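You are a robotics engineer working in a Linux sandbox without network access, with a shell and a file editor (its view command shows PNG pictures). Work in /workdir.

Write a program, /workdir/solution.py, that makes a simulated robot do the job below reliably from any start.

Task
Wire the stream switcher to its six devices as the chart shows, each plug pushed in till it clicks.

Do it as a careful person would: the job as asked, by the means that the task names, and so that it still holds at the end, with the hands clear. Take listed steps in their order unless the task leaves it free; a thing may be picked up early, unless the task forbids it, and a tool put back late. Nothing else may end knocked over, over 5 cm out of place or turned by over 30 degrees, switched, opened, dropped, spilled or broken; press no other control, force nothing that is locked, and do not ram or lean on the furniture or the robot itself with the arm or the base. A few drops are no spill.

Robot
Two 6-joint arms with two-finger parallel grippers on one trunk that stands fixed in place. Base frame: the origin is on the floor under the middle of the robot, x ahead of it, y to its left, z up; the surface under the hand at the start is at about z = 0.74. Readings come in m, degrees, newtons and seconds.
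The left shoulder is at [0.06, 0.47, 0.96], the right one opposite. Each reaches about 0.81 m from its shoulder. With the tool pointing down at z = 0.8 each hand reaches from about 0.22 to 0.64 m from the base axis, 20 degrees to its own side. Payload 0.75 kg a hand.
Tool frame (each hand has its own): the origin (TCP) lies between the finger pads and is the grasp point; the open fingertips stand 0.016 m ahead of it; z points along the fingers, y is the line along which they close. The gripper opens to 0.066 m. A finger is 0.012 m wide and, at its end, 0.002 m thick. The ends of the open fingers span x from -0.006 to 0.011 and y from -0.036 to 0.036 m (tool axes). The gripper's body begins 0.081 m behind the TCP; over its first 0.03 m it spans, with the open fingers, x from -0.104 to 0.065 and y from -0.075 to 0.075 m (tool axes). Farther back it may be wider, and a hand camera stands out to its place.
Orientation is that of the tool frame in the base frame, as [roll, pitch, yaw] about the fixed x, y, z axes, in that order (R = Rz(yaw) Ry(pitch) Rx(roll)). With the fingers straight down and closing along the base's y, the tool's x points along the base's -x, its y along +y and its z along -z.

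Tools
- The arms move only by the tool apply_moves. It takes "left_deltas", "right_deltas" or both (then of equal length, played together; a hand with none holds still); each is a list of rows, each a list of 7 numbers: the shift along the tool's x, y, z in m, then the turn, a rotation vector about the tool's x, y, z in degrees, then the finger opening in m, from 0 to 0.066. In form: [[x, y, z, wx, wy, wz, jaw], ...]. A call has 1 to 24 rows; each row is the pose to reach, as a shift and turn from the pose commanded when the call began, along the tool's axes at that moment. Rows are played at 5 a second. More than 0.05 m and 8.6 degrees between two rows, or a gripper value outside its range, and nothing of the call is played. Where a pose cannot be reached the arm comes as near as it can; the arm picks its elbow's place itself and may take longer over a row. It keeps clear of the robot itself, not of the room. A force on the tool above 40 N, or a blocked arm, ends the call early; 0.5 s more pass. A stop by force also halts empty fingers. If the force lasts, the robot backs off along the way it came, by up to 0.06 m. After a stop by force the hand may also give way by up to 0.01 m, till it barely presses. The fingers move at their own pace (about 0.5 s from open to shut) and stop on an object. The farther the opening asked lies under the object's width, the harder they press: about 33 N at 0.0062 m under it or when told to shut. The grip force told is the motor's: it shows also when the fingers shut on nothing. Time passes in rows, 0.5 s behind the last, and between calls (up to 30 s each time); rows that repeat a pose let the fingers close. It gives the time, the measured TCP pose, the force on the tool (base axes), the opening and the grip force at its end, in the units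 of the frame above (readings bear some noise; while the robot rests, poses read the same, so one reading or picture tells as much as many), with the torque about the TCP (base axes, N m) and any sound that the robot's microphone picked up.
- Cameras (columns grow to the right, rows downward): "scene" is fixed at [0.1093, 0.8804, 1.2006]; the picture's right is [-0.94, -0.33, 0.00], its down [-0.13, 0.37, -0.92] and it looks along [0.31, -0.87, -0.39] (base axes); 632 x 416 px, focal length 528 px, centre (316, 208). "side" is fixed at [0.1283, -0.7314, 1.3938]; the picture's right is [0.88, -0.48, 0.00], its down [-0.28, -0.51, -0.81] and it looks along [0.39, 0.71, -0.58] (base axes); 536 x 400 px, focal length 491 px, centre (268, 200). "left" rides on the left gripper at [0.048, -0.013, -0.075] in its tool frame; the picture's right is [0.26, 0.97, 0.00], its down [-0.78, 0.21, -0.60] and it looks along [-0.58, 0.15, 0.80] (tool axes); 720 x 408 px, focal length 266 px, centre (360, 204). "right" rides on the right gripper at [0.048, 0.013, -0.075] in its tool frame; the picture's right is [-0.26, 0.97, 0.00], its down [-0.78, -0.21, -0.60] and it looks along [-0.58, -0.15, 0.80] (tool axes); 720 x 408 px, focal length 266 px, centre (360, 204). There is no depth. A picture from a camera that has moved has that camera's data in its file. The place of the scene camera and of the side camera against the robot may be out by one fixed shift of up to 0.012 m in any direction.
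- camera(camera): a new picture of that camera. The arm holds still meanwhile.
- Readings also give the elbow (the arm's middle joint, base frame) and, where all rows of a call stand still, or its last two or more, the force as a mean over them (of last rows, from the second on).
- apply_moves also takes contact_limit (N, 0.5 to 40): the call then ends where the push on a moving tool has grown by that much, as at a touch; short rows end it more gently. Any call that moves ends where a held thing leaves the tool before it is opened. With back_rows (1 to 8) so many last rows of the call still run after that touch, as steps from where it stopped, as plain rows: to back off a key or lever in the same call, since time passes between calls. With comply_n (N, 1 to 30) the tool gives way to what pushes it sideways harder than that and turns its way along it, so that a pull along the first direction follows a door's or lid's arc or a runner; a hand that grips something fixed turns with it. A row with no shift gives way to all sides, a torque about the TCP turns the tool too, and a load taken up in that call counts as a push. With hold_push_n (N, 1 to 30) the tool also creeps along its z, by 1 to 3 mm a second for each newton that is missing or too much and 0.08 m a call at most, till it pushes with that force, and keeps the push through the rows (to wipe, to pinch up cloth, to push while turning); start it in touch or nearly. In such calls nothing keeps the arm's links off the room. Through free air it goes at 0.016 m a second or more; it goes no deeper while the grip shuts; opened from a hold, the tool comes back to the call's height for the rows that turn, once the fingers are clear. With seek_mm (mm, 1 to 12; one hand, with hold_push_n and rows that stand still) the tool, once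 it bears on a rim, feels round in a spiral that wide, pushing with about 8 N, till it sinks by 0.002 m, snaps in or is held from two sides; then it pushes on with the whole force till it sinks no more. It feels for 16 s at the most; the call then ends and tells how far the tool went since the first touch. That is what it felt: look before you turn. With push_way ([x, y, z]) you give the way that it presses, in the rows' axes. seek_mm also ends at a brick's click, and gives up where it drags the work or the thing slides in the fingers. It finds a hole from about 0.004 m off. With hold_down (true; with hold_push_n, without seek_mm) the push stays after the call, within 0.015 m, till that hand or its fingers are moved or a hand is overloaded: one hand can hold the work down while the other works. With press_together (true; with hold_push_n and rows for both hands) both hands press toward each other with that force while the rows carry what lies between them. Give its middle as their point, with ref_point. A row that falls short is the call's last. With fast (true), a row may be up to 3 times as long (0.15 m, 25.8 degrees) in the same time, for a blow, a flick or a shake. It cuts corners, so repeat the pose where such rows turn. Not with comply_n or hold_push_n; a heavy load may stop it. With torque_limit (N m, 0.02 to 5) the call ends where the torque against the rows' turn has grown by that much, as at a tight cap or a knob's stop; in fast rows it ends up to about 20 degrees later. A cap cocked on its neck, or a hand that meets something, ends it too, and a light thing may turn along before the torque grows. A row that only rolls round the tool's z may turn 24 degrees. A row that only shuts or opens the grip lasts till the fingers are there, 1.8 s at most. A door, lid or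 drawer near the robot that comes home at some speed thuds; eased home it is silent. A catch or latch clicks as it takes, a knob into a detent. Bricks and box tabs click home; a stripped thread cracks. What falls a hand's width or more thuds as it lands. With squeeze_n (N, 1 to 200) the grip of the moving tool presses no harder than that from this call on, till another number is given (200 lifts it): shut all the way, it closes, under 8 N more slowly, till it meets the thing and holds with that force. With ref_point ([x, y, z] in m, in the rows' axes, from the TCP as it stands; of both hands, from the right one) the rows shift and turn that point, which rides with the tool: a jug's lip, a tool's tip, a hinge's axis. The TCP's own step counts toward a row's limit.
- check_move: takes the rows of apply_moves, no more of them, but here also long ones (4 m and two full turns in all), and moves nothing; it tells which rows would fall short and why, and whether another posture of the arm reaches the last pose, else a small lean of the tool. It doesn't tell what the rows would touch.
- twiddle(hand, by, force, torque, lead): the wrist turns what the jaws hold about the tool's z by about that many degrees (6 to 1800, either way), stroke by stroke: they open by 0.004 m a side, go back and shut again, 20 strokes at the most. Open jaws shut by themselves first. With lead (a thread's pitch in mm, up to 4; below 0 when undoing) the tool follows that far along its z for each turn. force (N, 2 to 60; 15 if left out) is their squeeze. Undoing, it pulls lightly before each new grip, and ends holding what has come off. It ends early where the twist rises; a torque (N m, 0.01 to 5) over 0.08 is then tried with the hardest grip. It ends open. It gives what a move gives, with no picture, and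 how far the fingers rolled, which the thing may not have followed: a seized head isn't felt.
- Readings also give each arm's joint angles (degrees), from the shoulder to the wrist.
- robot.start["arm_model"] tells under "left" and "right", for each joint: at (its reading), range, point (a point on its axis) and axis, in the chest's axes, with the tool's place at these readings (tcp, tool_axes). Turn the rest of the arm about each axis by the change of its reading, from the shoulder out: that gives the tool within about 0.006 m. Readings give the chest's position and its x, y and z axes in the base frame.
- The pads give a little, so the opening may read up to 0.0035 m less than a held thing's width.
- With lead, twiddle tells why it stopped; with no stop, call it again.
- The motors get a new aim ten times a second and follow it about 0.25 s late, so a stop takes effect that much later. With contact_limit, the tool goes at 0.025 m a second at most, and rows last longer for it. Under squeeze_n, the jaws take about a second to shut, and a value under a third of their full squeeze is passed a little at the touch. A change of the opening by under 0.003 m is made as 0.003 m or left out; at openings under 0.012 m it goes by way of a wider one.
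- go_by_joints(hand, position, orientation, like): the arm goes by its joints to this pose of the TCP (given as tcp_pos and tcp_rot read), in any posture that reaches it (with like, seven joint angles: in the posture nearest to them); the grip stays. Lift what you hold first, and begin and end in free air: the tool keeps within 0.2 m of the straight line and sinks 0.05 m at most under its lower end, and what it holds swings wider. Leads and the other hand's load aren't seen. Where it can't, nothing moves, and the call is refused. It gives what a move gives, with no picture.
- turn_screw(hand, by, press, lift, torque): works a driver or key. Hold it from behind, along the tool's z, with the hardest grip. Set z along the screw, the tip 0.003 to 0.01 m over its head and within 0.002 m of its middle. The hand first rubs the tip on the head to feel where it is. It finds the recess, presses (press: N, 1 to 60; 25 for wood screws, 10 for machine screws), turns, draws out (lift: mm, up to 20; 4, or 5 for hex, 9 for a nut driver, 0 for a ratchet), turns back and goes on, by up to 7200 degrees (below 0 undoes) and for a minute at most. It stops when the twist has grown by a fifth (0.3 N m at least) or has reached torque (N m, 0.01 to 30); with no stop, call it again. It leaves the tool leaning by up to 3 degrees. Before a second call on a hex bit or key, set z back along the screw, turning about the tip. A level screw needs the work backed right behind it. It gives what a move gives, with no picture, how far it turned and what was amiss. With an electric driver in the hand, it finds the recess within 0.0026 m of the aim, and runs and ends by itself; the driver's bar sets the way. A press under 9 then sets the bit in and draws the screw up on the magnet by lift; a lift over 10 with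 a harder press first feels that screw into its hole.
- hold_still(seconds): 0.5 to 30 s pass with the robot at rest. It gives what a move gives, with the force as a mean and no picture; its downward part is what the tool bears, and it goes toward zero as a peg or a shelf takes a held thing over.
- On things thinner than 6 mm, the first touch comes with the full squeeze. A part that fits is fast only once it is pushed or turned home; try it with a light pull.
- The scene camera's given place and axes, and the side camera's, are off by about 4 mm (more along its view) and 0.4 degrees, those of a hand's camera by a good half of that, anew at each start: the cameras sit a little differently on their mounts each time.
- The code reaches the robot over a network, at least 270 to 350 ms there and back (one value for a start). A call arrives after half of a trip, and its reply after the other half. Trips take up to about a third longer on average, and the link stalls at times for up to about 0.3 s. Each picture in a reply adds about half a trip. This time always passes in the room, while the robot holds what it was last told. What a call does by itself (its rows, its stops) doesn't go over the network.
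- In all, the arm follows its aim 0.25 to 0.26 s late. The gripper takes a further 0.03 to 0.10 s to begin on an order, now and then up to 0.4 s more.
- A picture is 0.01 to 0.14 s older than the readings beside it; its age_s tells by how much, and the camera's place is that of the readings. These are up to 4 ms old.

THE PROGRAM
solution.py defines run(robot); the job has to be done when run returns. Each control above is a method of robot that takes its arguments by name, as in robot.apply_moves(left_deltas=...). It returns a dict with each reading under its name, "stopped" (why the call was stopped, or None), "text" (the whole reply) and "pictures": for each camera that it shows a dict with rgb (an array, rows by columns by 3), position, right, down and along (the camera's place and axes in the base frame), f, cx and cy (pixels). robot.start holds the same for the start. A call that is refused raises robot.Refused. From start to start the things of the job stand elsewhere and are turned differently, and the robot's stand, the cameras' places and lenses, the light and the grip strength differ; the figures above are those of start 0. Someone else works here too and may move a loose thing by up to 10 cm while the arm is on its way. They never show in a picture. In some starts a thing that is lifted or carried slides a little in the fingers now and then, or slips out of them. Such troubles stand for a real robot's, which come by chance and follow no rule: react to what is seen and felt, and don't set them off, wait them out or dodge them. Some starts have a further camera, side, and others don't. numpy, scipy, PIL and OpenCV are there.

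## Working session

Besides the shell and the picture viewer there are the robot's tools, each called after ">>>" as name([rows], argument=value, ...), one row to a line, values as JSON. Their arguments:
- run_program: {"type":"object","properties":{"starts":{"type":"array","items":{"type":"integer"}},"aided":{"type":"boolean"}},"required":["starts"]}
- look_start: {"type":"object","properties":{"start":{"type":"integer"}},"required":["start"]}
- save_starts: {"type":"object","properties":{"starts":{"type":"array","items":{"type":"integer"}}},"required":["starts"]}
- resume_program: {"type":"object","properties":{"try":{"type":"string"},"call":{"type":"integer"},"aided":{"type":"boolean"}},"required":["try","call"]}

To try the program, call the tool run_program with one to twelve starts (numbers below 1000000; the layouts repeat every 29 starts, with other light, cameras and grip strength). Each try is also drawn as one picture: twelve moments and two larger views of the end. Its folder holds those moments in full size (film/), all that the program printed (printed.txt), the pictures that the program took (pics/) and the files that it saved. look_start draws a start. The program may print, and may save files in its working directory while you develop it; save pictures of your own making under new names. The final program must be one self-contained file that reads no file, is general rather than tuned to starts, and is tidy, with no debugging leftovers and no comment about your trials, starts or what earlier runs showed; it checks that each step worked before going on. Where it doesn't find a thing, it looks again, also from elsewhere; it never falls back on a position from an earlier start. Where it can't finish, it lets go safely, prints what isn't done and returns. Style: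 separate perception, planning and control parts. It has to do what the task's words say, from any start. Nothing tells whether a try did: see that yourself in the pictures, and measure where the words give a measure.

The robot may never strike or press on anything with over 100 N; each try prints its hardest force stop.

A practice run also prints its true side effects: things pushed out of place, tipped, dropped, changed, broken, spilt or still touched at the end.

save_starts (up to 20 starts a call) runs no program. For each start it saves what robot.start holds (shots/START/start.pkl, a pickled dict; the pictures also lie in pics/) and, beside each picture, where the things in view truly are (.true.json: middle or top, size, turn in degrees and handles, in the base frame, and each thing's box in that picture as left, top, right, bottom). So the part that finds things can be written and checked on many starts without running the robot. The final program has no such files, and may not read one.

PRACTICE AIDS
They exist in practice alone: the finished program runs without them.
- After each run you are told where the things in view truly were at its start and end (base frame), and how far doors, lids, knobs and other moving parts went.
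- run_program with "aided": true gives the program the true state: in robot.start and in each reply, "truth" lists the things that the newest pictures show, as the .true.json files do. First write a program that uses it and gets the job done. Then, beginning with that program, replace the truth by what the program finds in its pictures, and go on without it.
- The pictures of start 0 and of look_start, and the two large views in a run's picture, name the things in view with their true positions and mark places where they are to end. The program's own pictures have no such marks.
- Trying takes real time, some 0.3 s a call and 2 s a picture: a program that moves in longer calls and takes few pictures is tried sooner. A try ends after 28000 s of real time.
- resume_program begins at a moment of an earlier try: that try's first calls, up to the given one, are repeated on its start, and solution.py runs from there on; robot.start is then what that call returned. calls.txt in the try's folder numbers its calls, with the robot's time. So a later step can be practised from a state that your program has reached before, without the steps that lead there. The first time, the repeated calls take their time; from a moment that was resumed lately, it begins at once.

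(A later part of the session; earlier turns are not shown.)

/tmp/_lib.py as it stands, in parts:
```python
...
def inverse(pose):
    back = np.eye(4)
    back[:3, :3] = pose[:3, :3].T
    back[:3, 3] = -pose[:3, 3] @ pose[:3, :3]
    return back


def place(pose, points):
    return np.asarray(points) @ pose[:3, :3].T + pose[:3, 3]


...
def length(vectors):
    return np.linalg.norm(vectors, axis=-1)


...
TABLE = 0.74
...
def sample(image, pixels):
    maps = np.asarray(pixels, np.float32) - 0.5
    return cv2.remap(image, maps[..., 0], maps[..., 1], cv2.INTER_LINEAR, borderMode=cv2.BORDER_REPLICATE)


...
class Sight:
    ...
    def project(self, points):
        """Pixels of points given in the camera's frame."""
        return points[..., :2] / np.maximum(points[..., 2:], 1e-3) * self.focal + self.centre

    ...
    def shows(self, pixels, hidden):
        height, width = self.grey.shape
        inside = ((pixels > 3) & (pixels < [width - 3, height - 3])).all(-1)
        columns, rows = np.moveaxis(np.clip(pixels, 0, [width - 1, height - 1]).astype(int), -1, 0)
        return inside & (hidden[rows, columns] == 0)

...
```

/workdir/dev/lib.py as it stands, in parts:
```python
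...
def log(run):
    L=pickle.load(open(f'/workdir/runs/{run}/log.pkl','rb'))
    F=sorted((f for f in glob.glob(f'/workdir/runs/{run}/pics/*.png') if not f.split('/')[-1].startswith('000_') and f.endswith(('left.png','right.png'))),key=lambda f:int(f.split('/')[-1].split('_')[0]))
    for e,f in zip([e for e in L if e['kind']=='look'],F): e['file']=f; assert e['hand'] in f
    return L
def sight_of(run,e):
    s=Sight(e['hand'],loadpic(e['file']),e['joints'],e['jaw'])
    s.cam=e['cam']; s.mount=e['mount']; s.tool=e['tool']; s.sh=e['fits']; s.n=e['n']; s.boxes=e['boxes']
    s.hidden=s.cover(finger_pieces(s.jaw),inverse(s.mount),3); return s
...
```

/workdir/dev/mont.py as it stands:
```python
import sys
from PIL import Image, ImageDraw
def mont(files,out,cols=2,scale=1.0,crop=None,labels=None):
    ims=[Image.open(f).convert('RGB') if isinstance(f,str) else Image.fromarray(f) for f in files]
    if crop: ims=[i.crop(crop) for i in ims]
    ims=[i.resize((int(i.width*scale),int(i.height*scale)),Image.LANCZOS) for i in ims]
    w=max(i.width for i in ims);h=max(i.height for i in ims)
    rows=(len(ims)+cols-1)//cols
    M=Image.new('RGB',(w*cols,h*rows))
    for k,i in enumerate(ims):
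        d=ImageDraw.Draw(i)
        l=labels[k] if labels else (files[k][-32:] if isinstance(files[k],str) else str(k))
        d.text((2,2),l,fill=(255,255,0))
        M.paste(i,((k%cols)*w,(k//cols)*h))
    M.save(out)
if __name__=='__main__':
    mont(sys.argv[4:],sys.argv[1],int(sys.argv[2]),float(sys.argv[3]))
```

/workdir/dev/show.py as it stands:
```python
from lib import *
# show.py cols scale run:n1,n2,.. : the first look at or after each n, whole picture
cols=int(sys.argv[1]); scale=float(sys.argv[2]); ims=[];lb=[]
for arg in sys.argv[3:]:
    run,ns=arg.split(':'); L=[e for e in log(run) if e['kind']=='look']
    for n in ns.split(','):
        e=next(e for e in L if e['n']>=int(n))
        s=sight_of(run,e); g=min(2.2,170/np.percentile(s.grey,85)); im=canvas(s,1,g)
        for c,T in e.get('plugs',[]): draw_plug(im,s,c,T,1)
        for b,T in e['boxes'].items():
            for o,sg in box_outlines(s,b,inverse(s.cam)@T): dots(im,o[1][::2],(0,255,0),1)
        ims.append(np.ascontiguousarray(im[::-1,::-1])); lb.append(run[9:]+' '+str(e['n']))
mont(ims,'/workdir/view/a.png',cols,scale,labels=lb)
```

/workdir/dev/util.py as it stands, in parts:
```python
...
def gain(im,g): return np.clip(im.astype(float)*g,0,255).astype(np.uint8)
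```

View /workdir/start0/pics/000_scene.png

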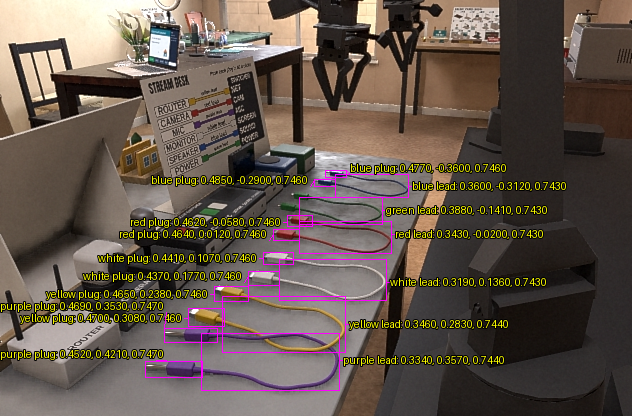

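View /workdir/runs/014_start0/film.png

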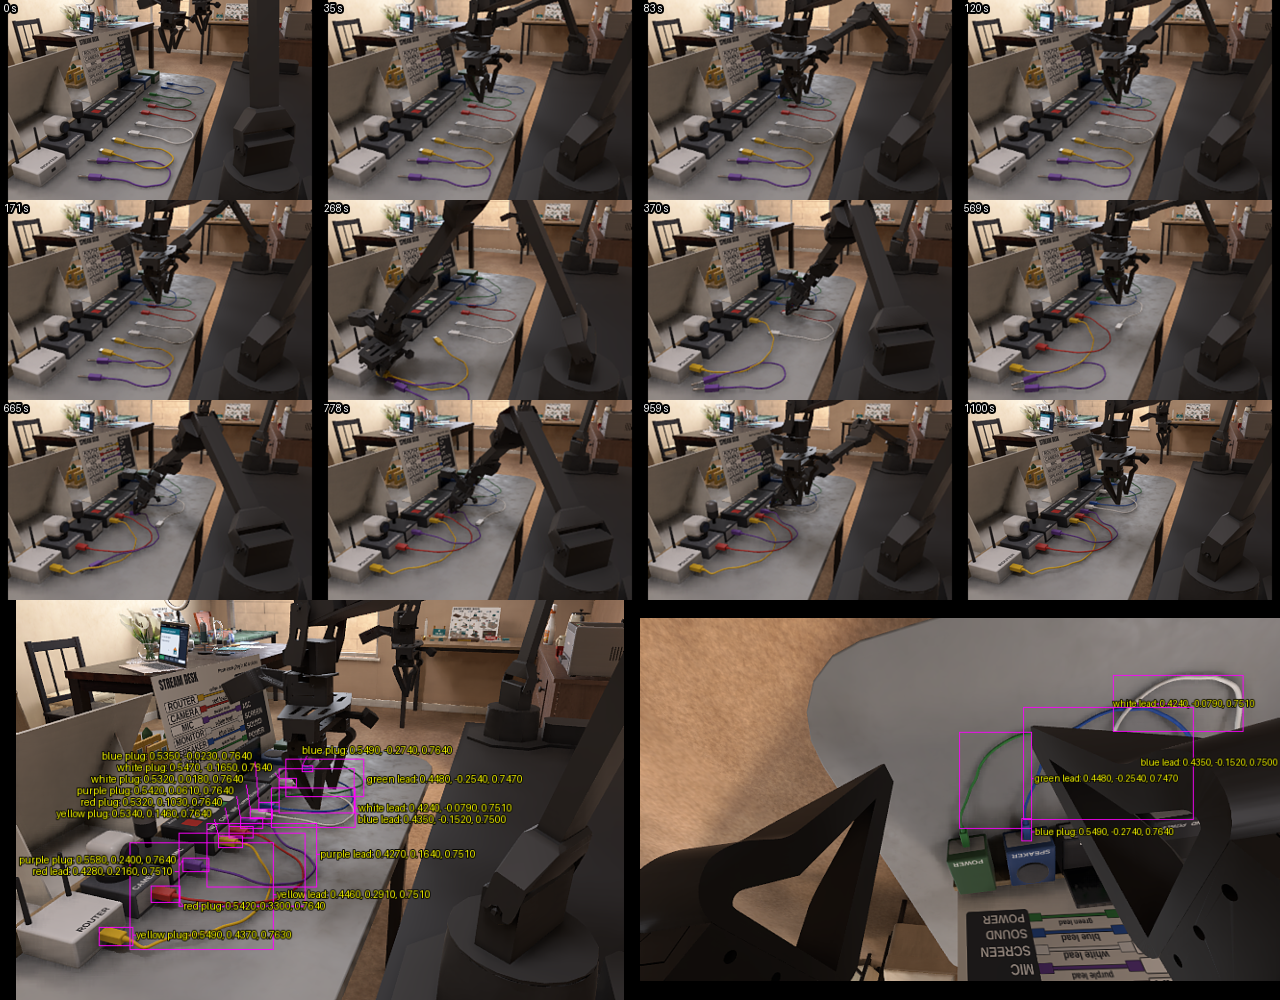

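```bash
cd /workdir/runs; for r in 006_* 008_* 013_* 014_*; do echo $r $(stat -c '%y' $r/solution.py | cut -c12-19) $(stat -c '%y' $r/film.png | cut -c12-19) $(ls $r/pics/*.png | wc -l) $(tail -1 $r/dbg.txt 2>/dev/null| cut -c1-40); done; sed -n 1,140p 014_start17/dbg.txt | cut -c1-200
```

```text
006_start1 10:49:17 00:00:00 52
006_start15 10:49:17 00:00:00 52
006_start2 10:49:16 00:00:00 52
008_start0 11:21:10 00:00:00 50
008_start17 11:21:11 00:00:00 53
008_start3 11:21:09 00:00:00 50
008_start8 11:21:11 00:00:00 50
013_start0 11:50:26 00:00:00 141 #296 t395.1 r [ 299.8 -328.1 975.3] F
013_start17 11:50:26 00:00:00 152 #316 t419.1 r [ 299.9 -328.7 975.2] F
014_start0 12:31:20 00:00:00 249 real 1480 cpu 71
014_start17 12:31:20 00:00:00 303 real 2785 cpu 98
  #1 t2 lg [299.5 328.3 975.8] F[4.4, -5.1, 1.5] w66.0  
  look 2 {}  
  #3 t4 rg [ 298.8 -328.3  975.5] F[6.0, 3.6, 1.4] w66.0  
  look 4 {}  
  #5 t8 la [450.1 100.9 901.1] F[-7.7, 8.5, -0.5] w0.0  
  look 6 {}  
  #7 t11 la [461.5 209.6 901.5] F[8.0, -6.6, -1.3] w0.0  
  look 8 {'swi': 1.0, 'rou': 1.0, 'cam': 0.98, 'mic': 1.0}  
  #9 t13 la [460.7 330.1 901.9] F[8.2, -2.9, -2.4] w0.0  
  look 10 {'swi': 1.0, 'rou': 1.0, 'cam': 1.0, 'mic': 0.98}  
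  #11 t16 la [459.9 219.3 860.9] F[-0.2, 1.4, 3.1] w0.0  
  look 12 {'swi': 1.0, 'rou': 1.0, 'cam': 1.0, 'mic': 1.0}  
  #13 t18 la [459.  120.1 850.6] F[-4.7, 6.9, 1.7] w0.0  
  look 14 {'swi': 1.0, 'rou': 1.0, 'cam': 1.0, 'mic': 1.0}  
  #15 t20 la [458.7 120.  891.1] F[-1.2, 0.0, -5.2] w66.0  
  #16 t22 lg [398.5  62.  899.5] F[-10.3, 10.5, -1.8] w66.0  
  look 17 {'swi': 1.0, 'mic': 1.0}  
  #18 t25 lg [401.2 210.  897.5] F[6.8, -6.0, -1.3] w66.0  
  look 19 {'swi': 1.0, 'cam': 1.0, 'mic': 1.0}  
  #20 t28 lg [401.3 358.8 901.4] F[6.4, -3.6, -0.9] w66.0  
  look 21 {'rou': 1.0, 'cam': 1.0}  
  #22 t30 lg [301.6 330.7 975.1] F[6.2, -2.2, 0.7] w66.0  
  #23 t33 ra [ 459.4 -100.7  901.4] F[-7.3, -8.5, -0.2] w0.0  
  look 24 {}  
  #25 t35 ra [ 461.9 -209.6  899.8] F[7.3, 6.3, -1.7] w0.0  
  look 26 {'swi': 1.0, 'mon': 1.0, 'spe': 1.0, 'pow': 1.0}  
  #27 t38 ra [ 461.  -330.5  900.9] F[7.9, 4.0, -1.6] w0.0  
  look 28 {'swi': 1.0, 'mon': 1.0, 'spe': 1.0, 'pow': 1.0}  
  #29 t40 ra [ 459.8 -218.8  860.1] F[1.2, -0.4, 3.9] w0.0  
  look 30 {'swi': 1.0, 'mon': 1.0, 'spe': 1.0, 'pow': 0.99}  
  #31 t43 ra [ 459.8 -118.9  851.3] F[-3.8, -7.0, 1.6] w0.0  
  look 32 {'swi': 1.0, 'mon': 1.0, 'spe': 0.98, 'pow': 0.94}  
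  #33 t45 ra [ 460.8 -118.4  891.5] F[-0.2, -0.5, -4.0] w66.0  
  #34 t46 rg [393.9 -61.9 899.4] F[-9.6, -9.8, -1.2] w66.0  
  look 35 {'swi': 1.0, 'mon': 1.0}  
  #36 t49 rg [ 397.1 -210.3  897.7] F[7.9, 7.1, -1.5] w66.0  
  look 37 {'mon': 1.0, 'spe': 1.0, 'pow': 1.0}  
  #38 t52 rg [ 397.  -358.9  901.3] F[6.7, 3.4, -1.1] w66.0  
  look 39 {'spe': 1.0, 'pow': 1.0}  
  map y(507,303,14)* y(522,234,13)* r(444,-43,11)* r(437,31,11)* p(449,440,-8)* p(437,371,-9)* w(505,108,6)* w(495,179,7)* b(439,-244,3)* b(441,-314,2)* g(440,-134,-24)* g(411,-199,-24)* | y>ro1.4 y>s
== #39 ('router', 'yellow') y(507,303,14) z747 s1.00 left lean22 back18 gap7 pull0 None
  #40 t55 rg [ 301.5 -330.6  975. ] F[5.6, 2.6, 0.8] w66.0  
  #41 t57 lg [411.8 299.7 903.5] F[-8.0, 2.4, 0.0] w66.0  
  #42 t58 la [473.  294.6 816.7] F[1.6, -0.1, 3.2] w30.0  
  look 43 {'swi': 1.0, 'cam': 1.0, 'mic': 1.0}  
    fit8 [503.9 296.6 747.1][ 0.6  2.1 12.4] s1.00 seen1.00 b-0.05 from [507.  302.7 745.8][-1.   2.5 13.6]
  #44 t60 la [478.2 289.8 779.1] F[-6.0, 3.5, 2.4] w30.0  
  look 45 {'cam': 1.0}  
    fit8 [503.5 296.3 747.2][ 0.3  0.6 12.5] s0.96 seen1.00 b-0.23 from [503.9 296.6 747.1][ 0.6  2.1 12.4]
  #46 t62 la [485.1 290.5 760.2] F[-6.3, 3.5, 3.9] w30.0  
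  #47 t63 la [487.1 290.  760.3] F[-3.4, 2.2, 3.6] w15.0  
  look 48 {'cam': 1.0}  
    fit10 [-13.5  -0.6  19.9][ 179.5  -21.8 -178.3] s1.00 seen0.58 b0.40 from [-10.9   2.8  19.4][-179.4  -22.4  179.7]
  #49 t66 la [487.3 289.4 808.3] F[-1.6, -0.1, -5.2] w14.9  
  #50 t69 la [502.3 433.8 804. ] F[8.5, -1.4, -3.9] w14.9  
  look 51 {'rou': 1.0, 'cam': 0.99, 'mic': 0.93}  held [-13.7  -0.4  20.1][ 179.7  -21.6 -178.8] s0.90 b0.17
  #52 t71 la [510.4 444.6 795.1] F[-6.8, -0.7, 3.3] w14.9  
  look 53 {'rou': 1.0} [566.8 433.4  -0.4] held [-13.6  -0.4  20. ][ 179.8  -21.5 -179. ] s0.90 b0.28
  #54 t74 la [530.9 434.2 776.3] F[-7.7, -0.1, 3.1] w14.9  
  look 55 {'rou': 1.0} [566.4 433.4  -0.5] held [-13.4  -0.4  19.9][ 179.6  -21.8 -179. ] s1.00 b0.42
   lined h0 [-2.6  0.5 -0.4][-0.2  0.1  0.2]
  #56 t76 la [534.8 433.6 776.6] F[-9.8, -0.4, 4.8] w14.9  
  look 57 {'rou': 1.0} [565.8 433.4  -0.3] held [-13.4  -0.4  19.8][ 179.8  -21.6 -179. ] s1.00 b0.47
    push 0 ff[0. 0. 0.] fc[ 2.  0. -2.] [ 1.8 -0.1  0.1][ 0.1  0.  -0. ]  u0.0
  #58 t78 la [535.7 433.2 776.7] F[-11.6, -0.8, 4.5] w14.9  
    push 1 ff[0. 0. 0.] fc[ 4.  1. -1.] [ 2.7 -0.5  0.2][ 0.1  0.  -0.2]  u0.9
  #59 t79 la [535.9 433.1 776.7] F[-9.9, -0.3, 3.8] w14.9  
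  look 60 {'rou': 1.0} [566.3 433.4   0. ] held [-13.4  -0.3  19.8][ 179.9  -21.6 -179.1] s1.00 b0.48
    push 2 ff[0. 0. 0.] fc[ 2.  0. -1.] [ 2.3 -0.5  0.1][ 0.2  0.1 -0.4]  u0.0
  #61 t81 la [537.1 433.2 776.7] F[-12.3, 0.9, 2.7] w14.9  
  look 62 {'rou': 1.0} [566.3 433.4  -0. ] held [-13.4  -0.4  19.8][ 179.7  -21.5 -179.1] s0.98 b0.49
    push 3 ff[2. 0. 0.] fc[ 5. -1.  0.] [ 3.6 -0.4  0.2][ 0.1 -0.  -0.2]  u0.0
  #63 t82 la [538.  432.8 776.5] F[-15.7, 0.7, 3.5] w14.9  
    push 4 ff[2. 0. 0.] fc[ 8. -1. -0.] [ 4.4 -0.8 -0.1][-0.3  0.1 -0.1] in u0.9
  #64 t83 la [538.8 432.9 776.7] F[-11.5, 0.6, 2.4] w14.9  
    push 5 ff[2. 0. 0.] fc[ 4. -1.  1.] [ 5.2 -0.7  0.1][-0.3  0.1 -0. ] in u1.7
  #65 t84 la [540.8 432.8 776.6] F[-11.3, 1.2, 3.2] w14.9  
    push 6 ff[4. 0. 0.] fc[ 4. -1. -0.] [ 7.3 -0.9  0.2][ 0.  -0.2 -0.2] in u3.7
  #66 t85 la [541.3 432.7 776.5] F[-18.5, -0.2, 3.1] w14.9  
    push 7 ff[4. 1. 0.] fc[11.  0.  0.] [ 7.7 -1.   0. ][-0.2 -0.1 -0.2] in u4.2
  #67 t86 la [541.8 432.6 776.5] F[-17.7, -0.6, 3.1] w14.9  
    push 8 ff[6. 0. 0.] fc[10.  1.  0.] [ 8.3 -0.9  0.1][ 0.  -0.1  0.1] in u4.7
  #68 t87 la [542.2 432.7 776.4] F[-20.2, 0.4, 3.8] w14.9  
    push 9 ff[8. 0. 0.] fc[13. -0. -1.] [ 8.7 -0.9 -0. ][ 0.3 -0.1 -0.2] in u5.1
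  #69 t88 la [542.8 432.5 776.5] F[-20.6, 0.0, 1.6] w14.9  
    push 10 ff[10.  0.  0.] fc[13. -0.  2.] [ 9.3 -1.   0.2][ 0.1 -0.3 -0.1] in u5.7
  #70 t90 la [546.3 432.7 777.5] F[-21.4, 0.1, -0.6] w14.8  ['heard: snap']
  #71 t91 la [546.2 432.6 777.1] F[0.0, -0.3, -1.7] w14.8  
  #72 t92 la [547.  433.  777.7] F[-1.1, 0.9, -1.2] w26.8  
  #73 t94 la [536.3 434.8 812.6] F[7.6, 0.1, -4.3] w26.8  
  #74 t95 la [532.3 436.  885.7] F[-0.7, -0.4, -4.9] w65.8  
  map y(522,234,13) r(444,-43,11) r(437,31,11) p(449,440,-8) p(437,371,-9) w(505,108,6) w(495,179,7) b(439,-244,3) b(441,-314,2) g(440,-134,-24) g(411,-199,-24) | y>sw-4.6 r>ca4.0 r>sw7.1 p>mi6.4 p>sw
  #75 t97 lg [415.2 234.2 901.7] F[-6.4, 6.1, -1.4] w65.8  
  look 76 {'cam': 0.98, 'mic': 1.0}  
  map y(521,222,-34)* r(444,-43,11) r(437,31,11) p(436,366,-10)* p(449,437,-6)* w(505,108,6) w(495,179,7) b(439,-244,3) b(441,-314,2) g(440,-134,-24) g(411,-199,-24) | y>sw-4.6 r>ca4.0 r>sw7.1 p>mi6.4
== #76 ('switcher', 'yellow') y(521,222,-34) z746 s1.00 left lean25 back18 gap7 pull0 None
  #77 t101 la [489.4 241.7 816. ] F[1.8, -1.9, 3.0] w29.8  
  look 78 {'cam': 0.98, 'mic': 1.0}  
    fit8 [519.6 222.  746.5][  0.1   1.5 -34.1] s1.00 seen1.00 b0.10 from [520.8 221.9 746.4][  0.3  -0.  -33.7]
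  #79 t103 la [497.7 238.  779.2] F[-7.3, 3.2, 3.1] w29.8  
  look 80 {'cam': 1.0, 'mic': 1.0}  
    fit8 [518.6 222.2 747.3][ -0.8   1.7 -34.4] s1.00 seen1.00 b-0.11 from [519.6 222.  746.5][  0.1   1.5 -34.1]
  #81 t105 la [505.  233.2 761.2] F[-7.3, 2.6, 4.0] w29.8  
  #82 t106 la [502.3 232.8 759.1] F[1.9, 0.8, 1.6] w29.8  
  #83 t107 la [501.  233.  758.9] F[-0.4, 1.2, 2.8] w15.0  
  look 84 {'cam': 1.0, 'mic': 1.0, 'mon': 0.91}  
    fit10 [-14.7  -0.9  19.8][ 179.3  -24.6 -177.8] s0.96 seen0.55 b0.11 from [-13.9   0.7  19.6][-179.9  -24.7  179.9]
  #85 t110 la [502.1 233.3 807.9] F[-1.1, 1.7, -5.1] w14.9  
  #86 t113 la [470.2 135.2 807.9] F[-5.9, 6.6, 2.5] w14.9  
  look 87 {'swi': 1.0, 'cam': 1.0}  held [-15.   -0.4  19.8][ 179.7  -24.4 -178.8] s0.96 b0.03
  #88 t115 la [472.9 147.2 793.9] F[0.3, -2.0, 2.8] w14.9  
  look 89 {'swi': 1.0} [539.3  34.6   3.8] held [-14.9  -0.5  19.8][ 179.5  -24.4 -178.6] s0.91 b0.06
  #90 t118 la [493.5 135.7 774.5] F[-7.7, 6.4, 2.1] w14.9  
  look 91 {'swi': 1.0} [539.4  34.5   3.9] held [-14.8  -0.4  19.8][-180.   -24.5 -179.4] s1.00 b0.17
   lined h0 [-4.3 -0.7 -0.1][ 0.1 -0.2  0.6]
  #92 t120 la [498.6 137.3 775.2] F[-8.6, 6.2, 3.3] w14.9  
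  look 93 {'swi': 1.0} [539.3  34.6   3.9] held [-14.9  -0.3  19.5][-179.9  -23.9 -179.6] s0.98 b0.19
    push 0 ff[0. 0. 0.] fc[ 1.  0. -1.] [ 1.  -0.   0.8][-0.1 -0.6  0. ]  u0.0
  #94 t122 la [499.2 137.2 775.6] F[-9.7, 7.7, 4.5] w14.9  
    push 1 ff[0. 0. 0.] fc[ 2. -1. -2.] [ 1.4 -0.4  0.7][ 0.1  0.1 -0.4]  u0.6
  #95 t123 la [499.8 137.3 775.7] F[-8.3, 4.0, 2.6] w14.9  
  look 96 {'swi': 1.0} [539.1  34.5   3.9] held [-14.8  -0.3  19.5][-179.8  -23.8 -179.6] s1.00 b0.21
    push 2 ff[2. 0. 0.] fc[ 1.  2. -0.] [ 2.2 -0.2  0.7][ 0.1  0.1 -0.4]  u0.0
  #97 t124 la [500.6 137.6 775.6] F[-14.6, 8.1, 3.5] w14.9  
    push 3 ff[4. 0. 0.] fc[ 7. -2. -1.] [3.1 0.1 0.7][-0.1  0.2 -0.4]  u0.9
  #98 t126 la [500.9 137.6 775.7] F[-12.5, 5.7, 3.4] w14.9  
  look 99 {'swi': 1.0} [539.2  34.4   3.9] held [-14.9  -0.3  19.5][-179.8  -23.8 -179.6] s1.00 b0.19
    push 4 ff[4. 1. 0.] fc[ 5.  0. -1.] [3.2 0.2 0.8][-0.1  0.2 -0.3]  u0.0
  #100 t127 la [505.  139.3 776. ] F[-11.5, 4.0, -0.1] w14.9  
    push 5 ff[6. 1. 1.] fc[4. 2. 2.] [7.5 1.5 1.1][-0.4  0.1 -0.4] in u4.2
  #101 t128 la [506.9 140.5 775.9] F[-14.1, 6.0, 0.8] w14.9  
  look 102 {'swi': 1.0} [540.7  36.6   2.7] held [-14.9  -0.3  19.5][-180.   -23.7 -179.6] s1.00 b0.21
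    push 6 ff[ 6. -0.  0.] fc[6. 0. 1.] [5.6 0.5 0.9][-0.7  0.   0.9] in u0.0
  #103 t130 la [507.8 140.4 776. ] F[-17.5, 9.5, 2.5] w14.9  
    push 7 ff[ 6. -0. -0.] fc[10. -4. -0.] [6.6 0.1 1. ][-0.5  0.2  0.3] in u1.0
  #104 t131 la [508.1 140.5 776. ] F[-17.3, 6.3, 3.5] w14.9  
    push 8 ff[ 6.  1. -0.] fc[10. -0. -1.] [6.9 0.  1. ][-0.5  0.2  0.1] in u1.3
  #105 t132 la [517.5 146.5 775.8] F[-10.1, 3.5, -3.3] w14.9  
  look 106 {'swi': 0.8} [545.5  38.6  -0.5] held [-14.8  -0.3  19.5][ 179.8  -23.8 -179.6] s1.00 b0.23
    push 9 ff[8. 1. 0.] fc[2. 3. 5.] [5.3 4.5 1. ][-0.7 -0.1  3.5] in u0.0
```

```bash
cd /workdir/dev; python3 show.py 2 1 014_start17:329,331,333,336,347,349 ; grep -n -A14 "== #329" ../runs/014_start17/dbg.txt | cut -c1-200
```

```text
467:== #329 ('switcher', 'white') w(492,174,7) z745 s0.91 left lean31 back18 gap7 pull0 None
468-  #330 t422 la [449.3 168.1 814. ] F[0.7, -0.6, 3.2] w34.0  
469-  look 331 {'swi': 1.0, 'mic': 1.0}  
470-    fit8 [490.9 173.4 745.7][-1.2  1.   7.6] s0.91 seen0.85 b0.05 from [492.3 173.6 743. ][-4.1  8.3  7.2]
471-  #332 t424 la [460.9 169.  777.4] F[-5.8, 5.3, 3.4] w34.0  
472-  look 333 {'swi': 1.0, 'mic': 1.0}  
473-    fit8 [490.2 173.3 746. ][-0.4  0.8  7.5] s0.85 seen0.88 b0.06 from [490.9 173.4 745.7][-1.2  1.   7.6]
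474-  #334 t426 la [469.9 169.4 761. ] F[-5.6, 4.4, 4.7] w34.0  
475-  #335 t428 la [470.6 168.6 760.2] F[-6.7, 5.5, 4.3] w19.0  
476-  look 336 {'swi': 1.0, 'mic': 1.0}  
477-    fit10 [-10.2   0.4  22.5][-179.7  -31.1  177.9] s0.87 seen0.54 b0.24 from [-9.7  2.  22.5][-179.7  -31.   179.7]
478-  #337 t430 la [469.6 168.5 805.4] F[2.5, -1.4, -7.3] w19.0  
479-  #338 t433 la [503.9  96.  779.6] F[9.0, -10.5, -5.4] w19.0 STOP 9 (left hand): the force on the tool passed its limit at 40 N (the readings are from after the stop); the commanded ['heard: pop']
480-!! #338 setback ('switcher', 'white') stopped in row 9 (left hand): the force on the tool passed its limit at 40 N (the readings are from after the stop); the commanded pose is now the measured on
481-  #339 t435 la [442.8 103.  815.4] F[7.0, -6.5, -4.0] w19.0  
```

View /workdir/view/a.png

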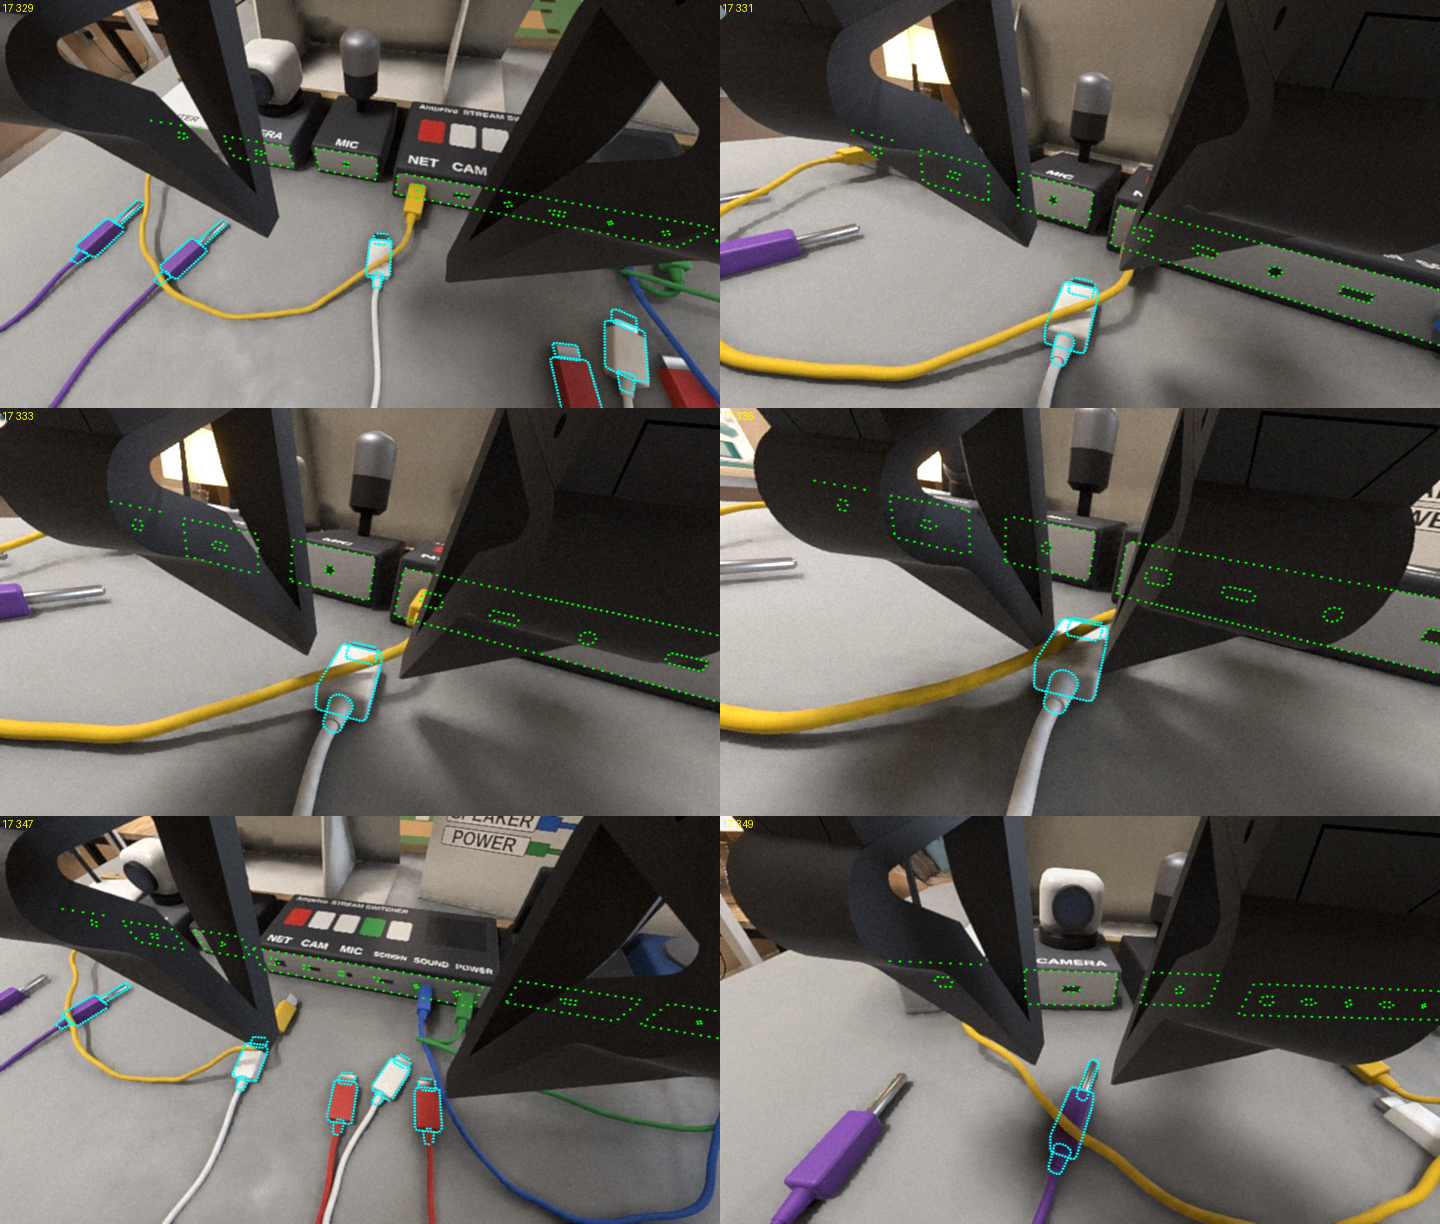

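```bash
cd /workdir/dev; cat > top.py <<'E'
from lib import *
# top.py run n1,n2,.. : top-down mosaic of the scan pictures up to each n (newest on top)
ims=[];lb=[]
for arg in sys.argv[1:]:
  run,ns=arg.split(':'); L=[e for e in log(run) if e['kind']=='look' and e.get('scan')]
  for n in map(int,ns.split(',')):
    x0=L[0]['boxes']['switcher'][0,3]; res=0.0012
    X,Y=np.meshgrid(np.arange(x0+0.05,x0-0.30,-res),np.arange(0.52,-0.48,-res),indexing='ij')
    out=np.zeros(X.shape+(3,),np.uint8)
    for e in [e for e in L if e['n']<=n][-10:]:
        s=sight_of(run,e); P=place(inverse(s.cam),np.dstack([X,Y,0*X+TABLE+0.008])); px=s.project(P)
        ok=s.shows(px,s.hidden)&(P[...,2]>0.03)&(length(P)<0.40)
        g=min(2.2,170/np.percentile(s.grey,85)); im=gain(sample(s.rgb,px),g); out[ok]=im[ok]
    for d in (0,0.05,0.1,0.15,0.2): r=int((0.05+d)/res); out[r,::6]=(0,255,255)
    ims.append(out); lb.append(run[4:]+' '+str(e['n']))
mont(ims,'/workdir/view/a.png',2,1,labels=lb)
E
python3 top.py 014_start0:41,166,284,395,452,727,900 014_start17:39,227,329
```

```text
(no output)
```

View /workdir/view/a.png

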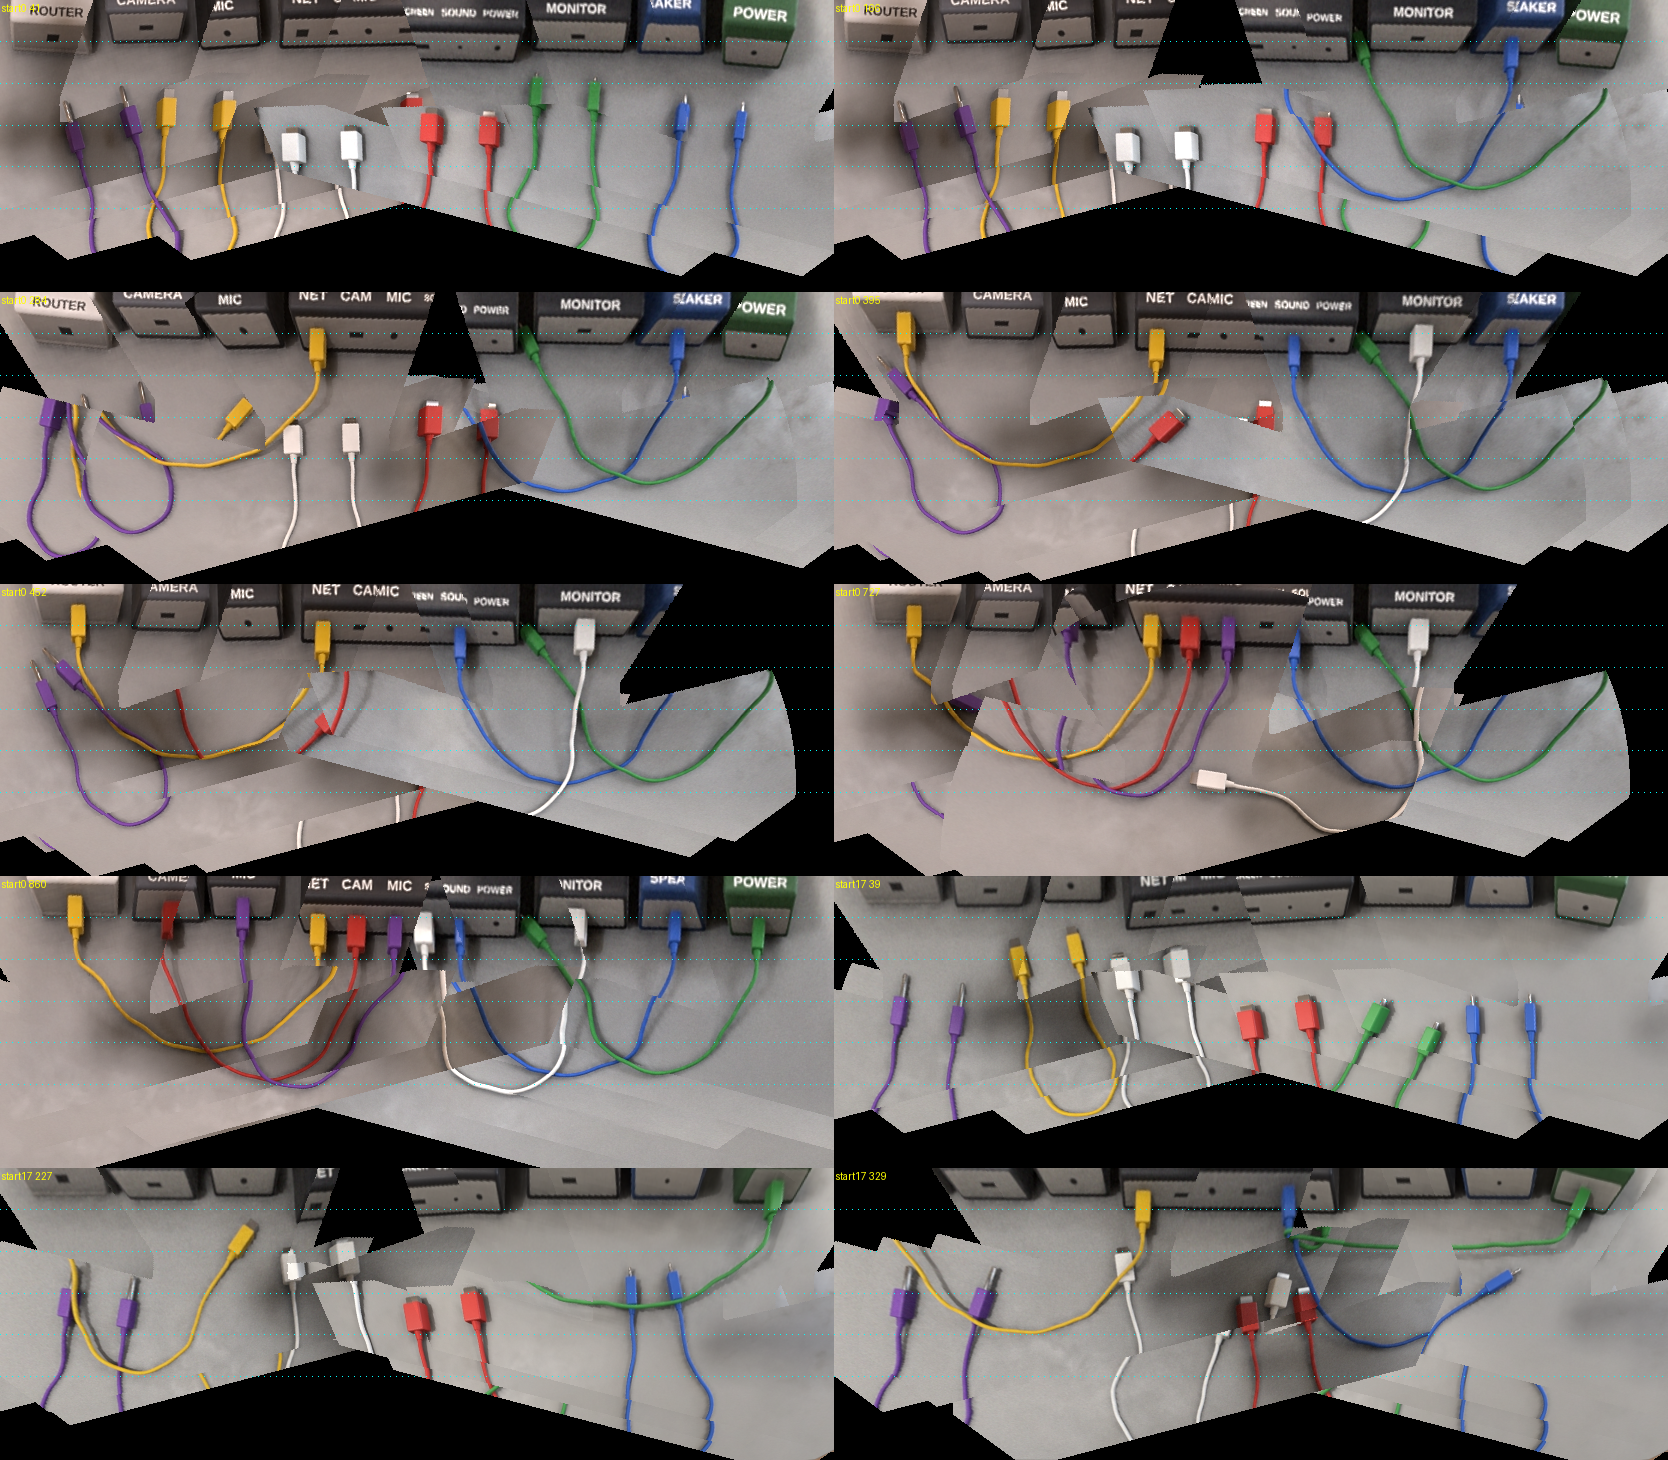

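```bash
cd /workdir/dev; python3 show.py 3 0.75 014_start17:118,124,130,186,188,192,196,198,200,227,259,295 ; grep -n -A22 "== #186" ../runs/014_start17/dbg.txt | cut -c1-180
```

```text
259:== #186 ('switcher', 'green') g(444,-119,63) z746 s1.00 right lean31 back18 gap7 pull0 None
260-  #187 t232 ra [ 425.2 -158.2  814.4] F[1.3, 1.7, 3.0] w26.9  
261-  look 188 {'swi': 0.81, 'mon': 1.0}  
262-    fit8 [ 444.2 -118.6  745.3][-1.   1.  62.8] s1.00 seen1.00 b-0.03 from [ 444.  -118.8  745.3][ 1.6  0.8 62.8]
263-  #189 t234 ra [ 431.2 -146.4  778. ] F[-4.7, -4.5, 4.3] w26.9  
264-  look 190 {'swi': 0.86, 'mon': 0.97}  
265-    fit8 [ 444.  -118.8  745.9][-1.4  0.4 62.6] s1.00 seen1.00 b-0.11 from [ 444.2 -118.6  745.3][-1.   1.  62.8]
266-  #191 t236 ra [ 435.2 -136.7  760.6] F[-4.4, -4.7, 4.1] w26.9  
267-  #192 t237 ra [ 435.1 -136.1  759.9] F[-3.7, -3.5, 2.7] w11.8  
268-  look 193 {'swi': 0.8, 'mon': 1.0}  
269-    fit10 [-9.5 -0.  22. ][-179.8  -31.3  179.8] s1.00 seen0.56 b-0.09 from [-10.3  -0.1  22.4][-179.7  -31.1  180. ]
270-  #194 t240 ra [ 438.4 -134.6  811.7] F[4.8, 3.6, -4.3] w11.8  
271-  #195 t243 ra [489.5 -64.8 809.7] F[-6.4, -9.6, 1.9] w11.8  
272-  look 196 {'swi': 0.8, 'mon': 1.0, 'spe': 0.98, 'pow': 0.48}  held [-9.5 -0.1 22.1][-179.2  -31.6  179.7] s0.97 b-0.04
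273-  #197 t245 ra [491.2 -74.9 795.5] F[1.4, 1.3, 4.5] w11.8  
274-  look 198 {'swi': 0.8} [546.6  40.8  -1.1] held [-9.6 -0.1 22. ][179.8 -31.3 179.8] s0.97 b-0.17
275-  #199 t248 ra [512.7 -62.8 778.1] F[-7.8, -7.7, 2.3] w11.8  
276-  look 200 {'swi': 0.8} [547.   40.7  -1.3] held [-9.4 -0.  22.1][-179.9  -31.6  179.6] s0.97 b-0.10
277-  #201 t251 ra [512.4 -63.7 776.6] F[-8.6, -9.6, 2.5] w11.8  
278-   lined h0 [-3.1 -0.5 -0.2][-0.4 -0.1 -0.2]
279-  #202 t253 ra [515.  -63.  775.8] F[-10.9, -11.6, 3.7] w11.8  
280-  look 203 {'swi': 0.8} [547.   40.6  -1.3] held [-9.4 -0.  22.1][-179.7  -31.7  179.6] s0.97 b-0.08
281-    push 0 ff[0. 0. 0.] fc[ 2.  2. -1.] [-0.6  0.5 -1. ][-0.2  0.2 -0.1]  u0.0
```

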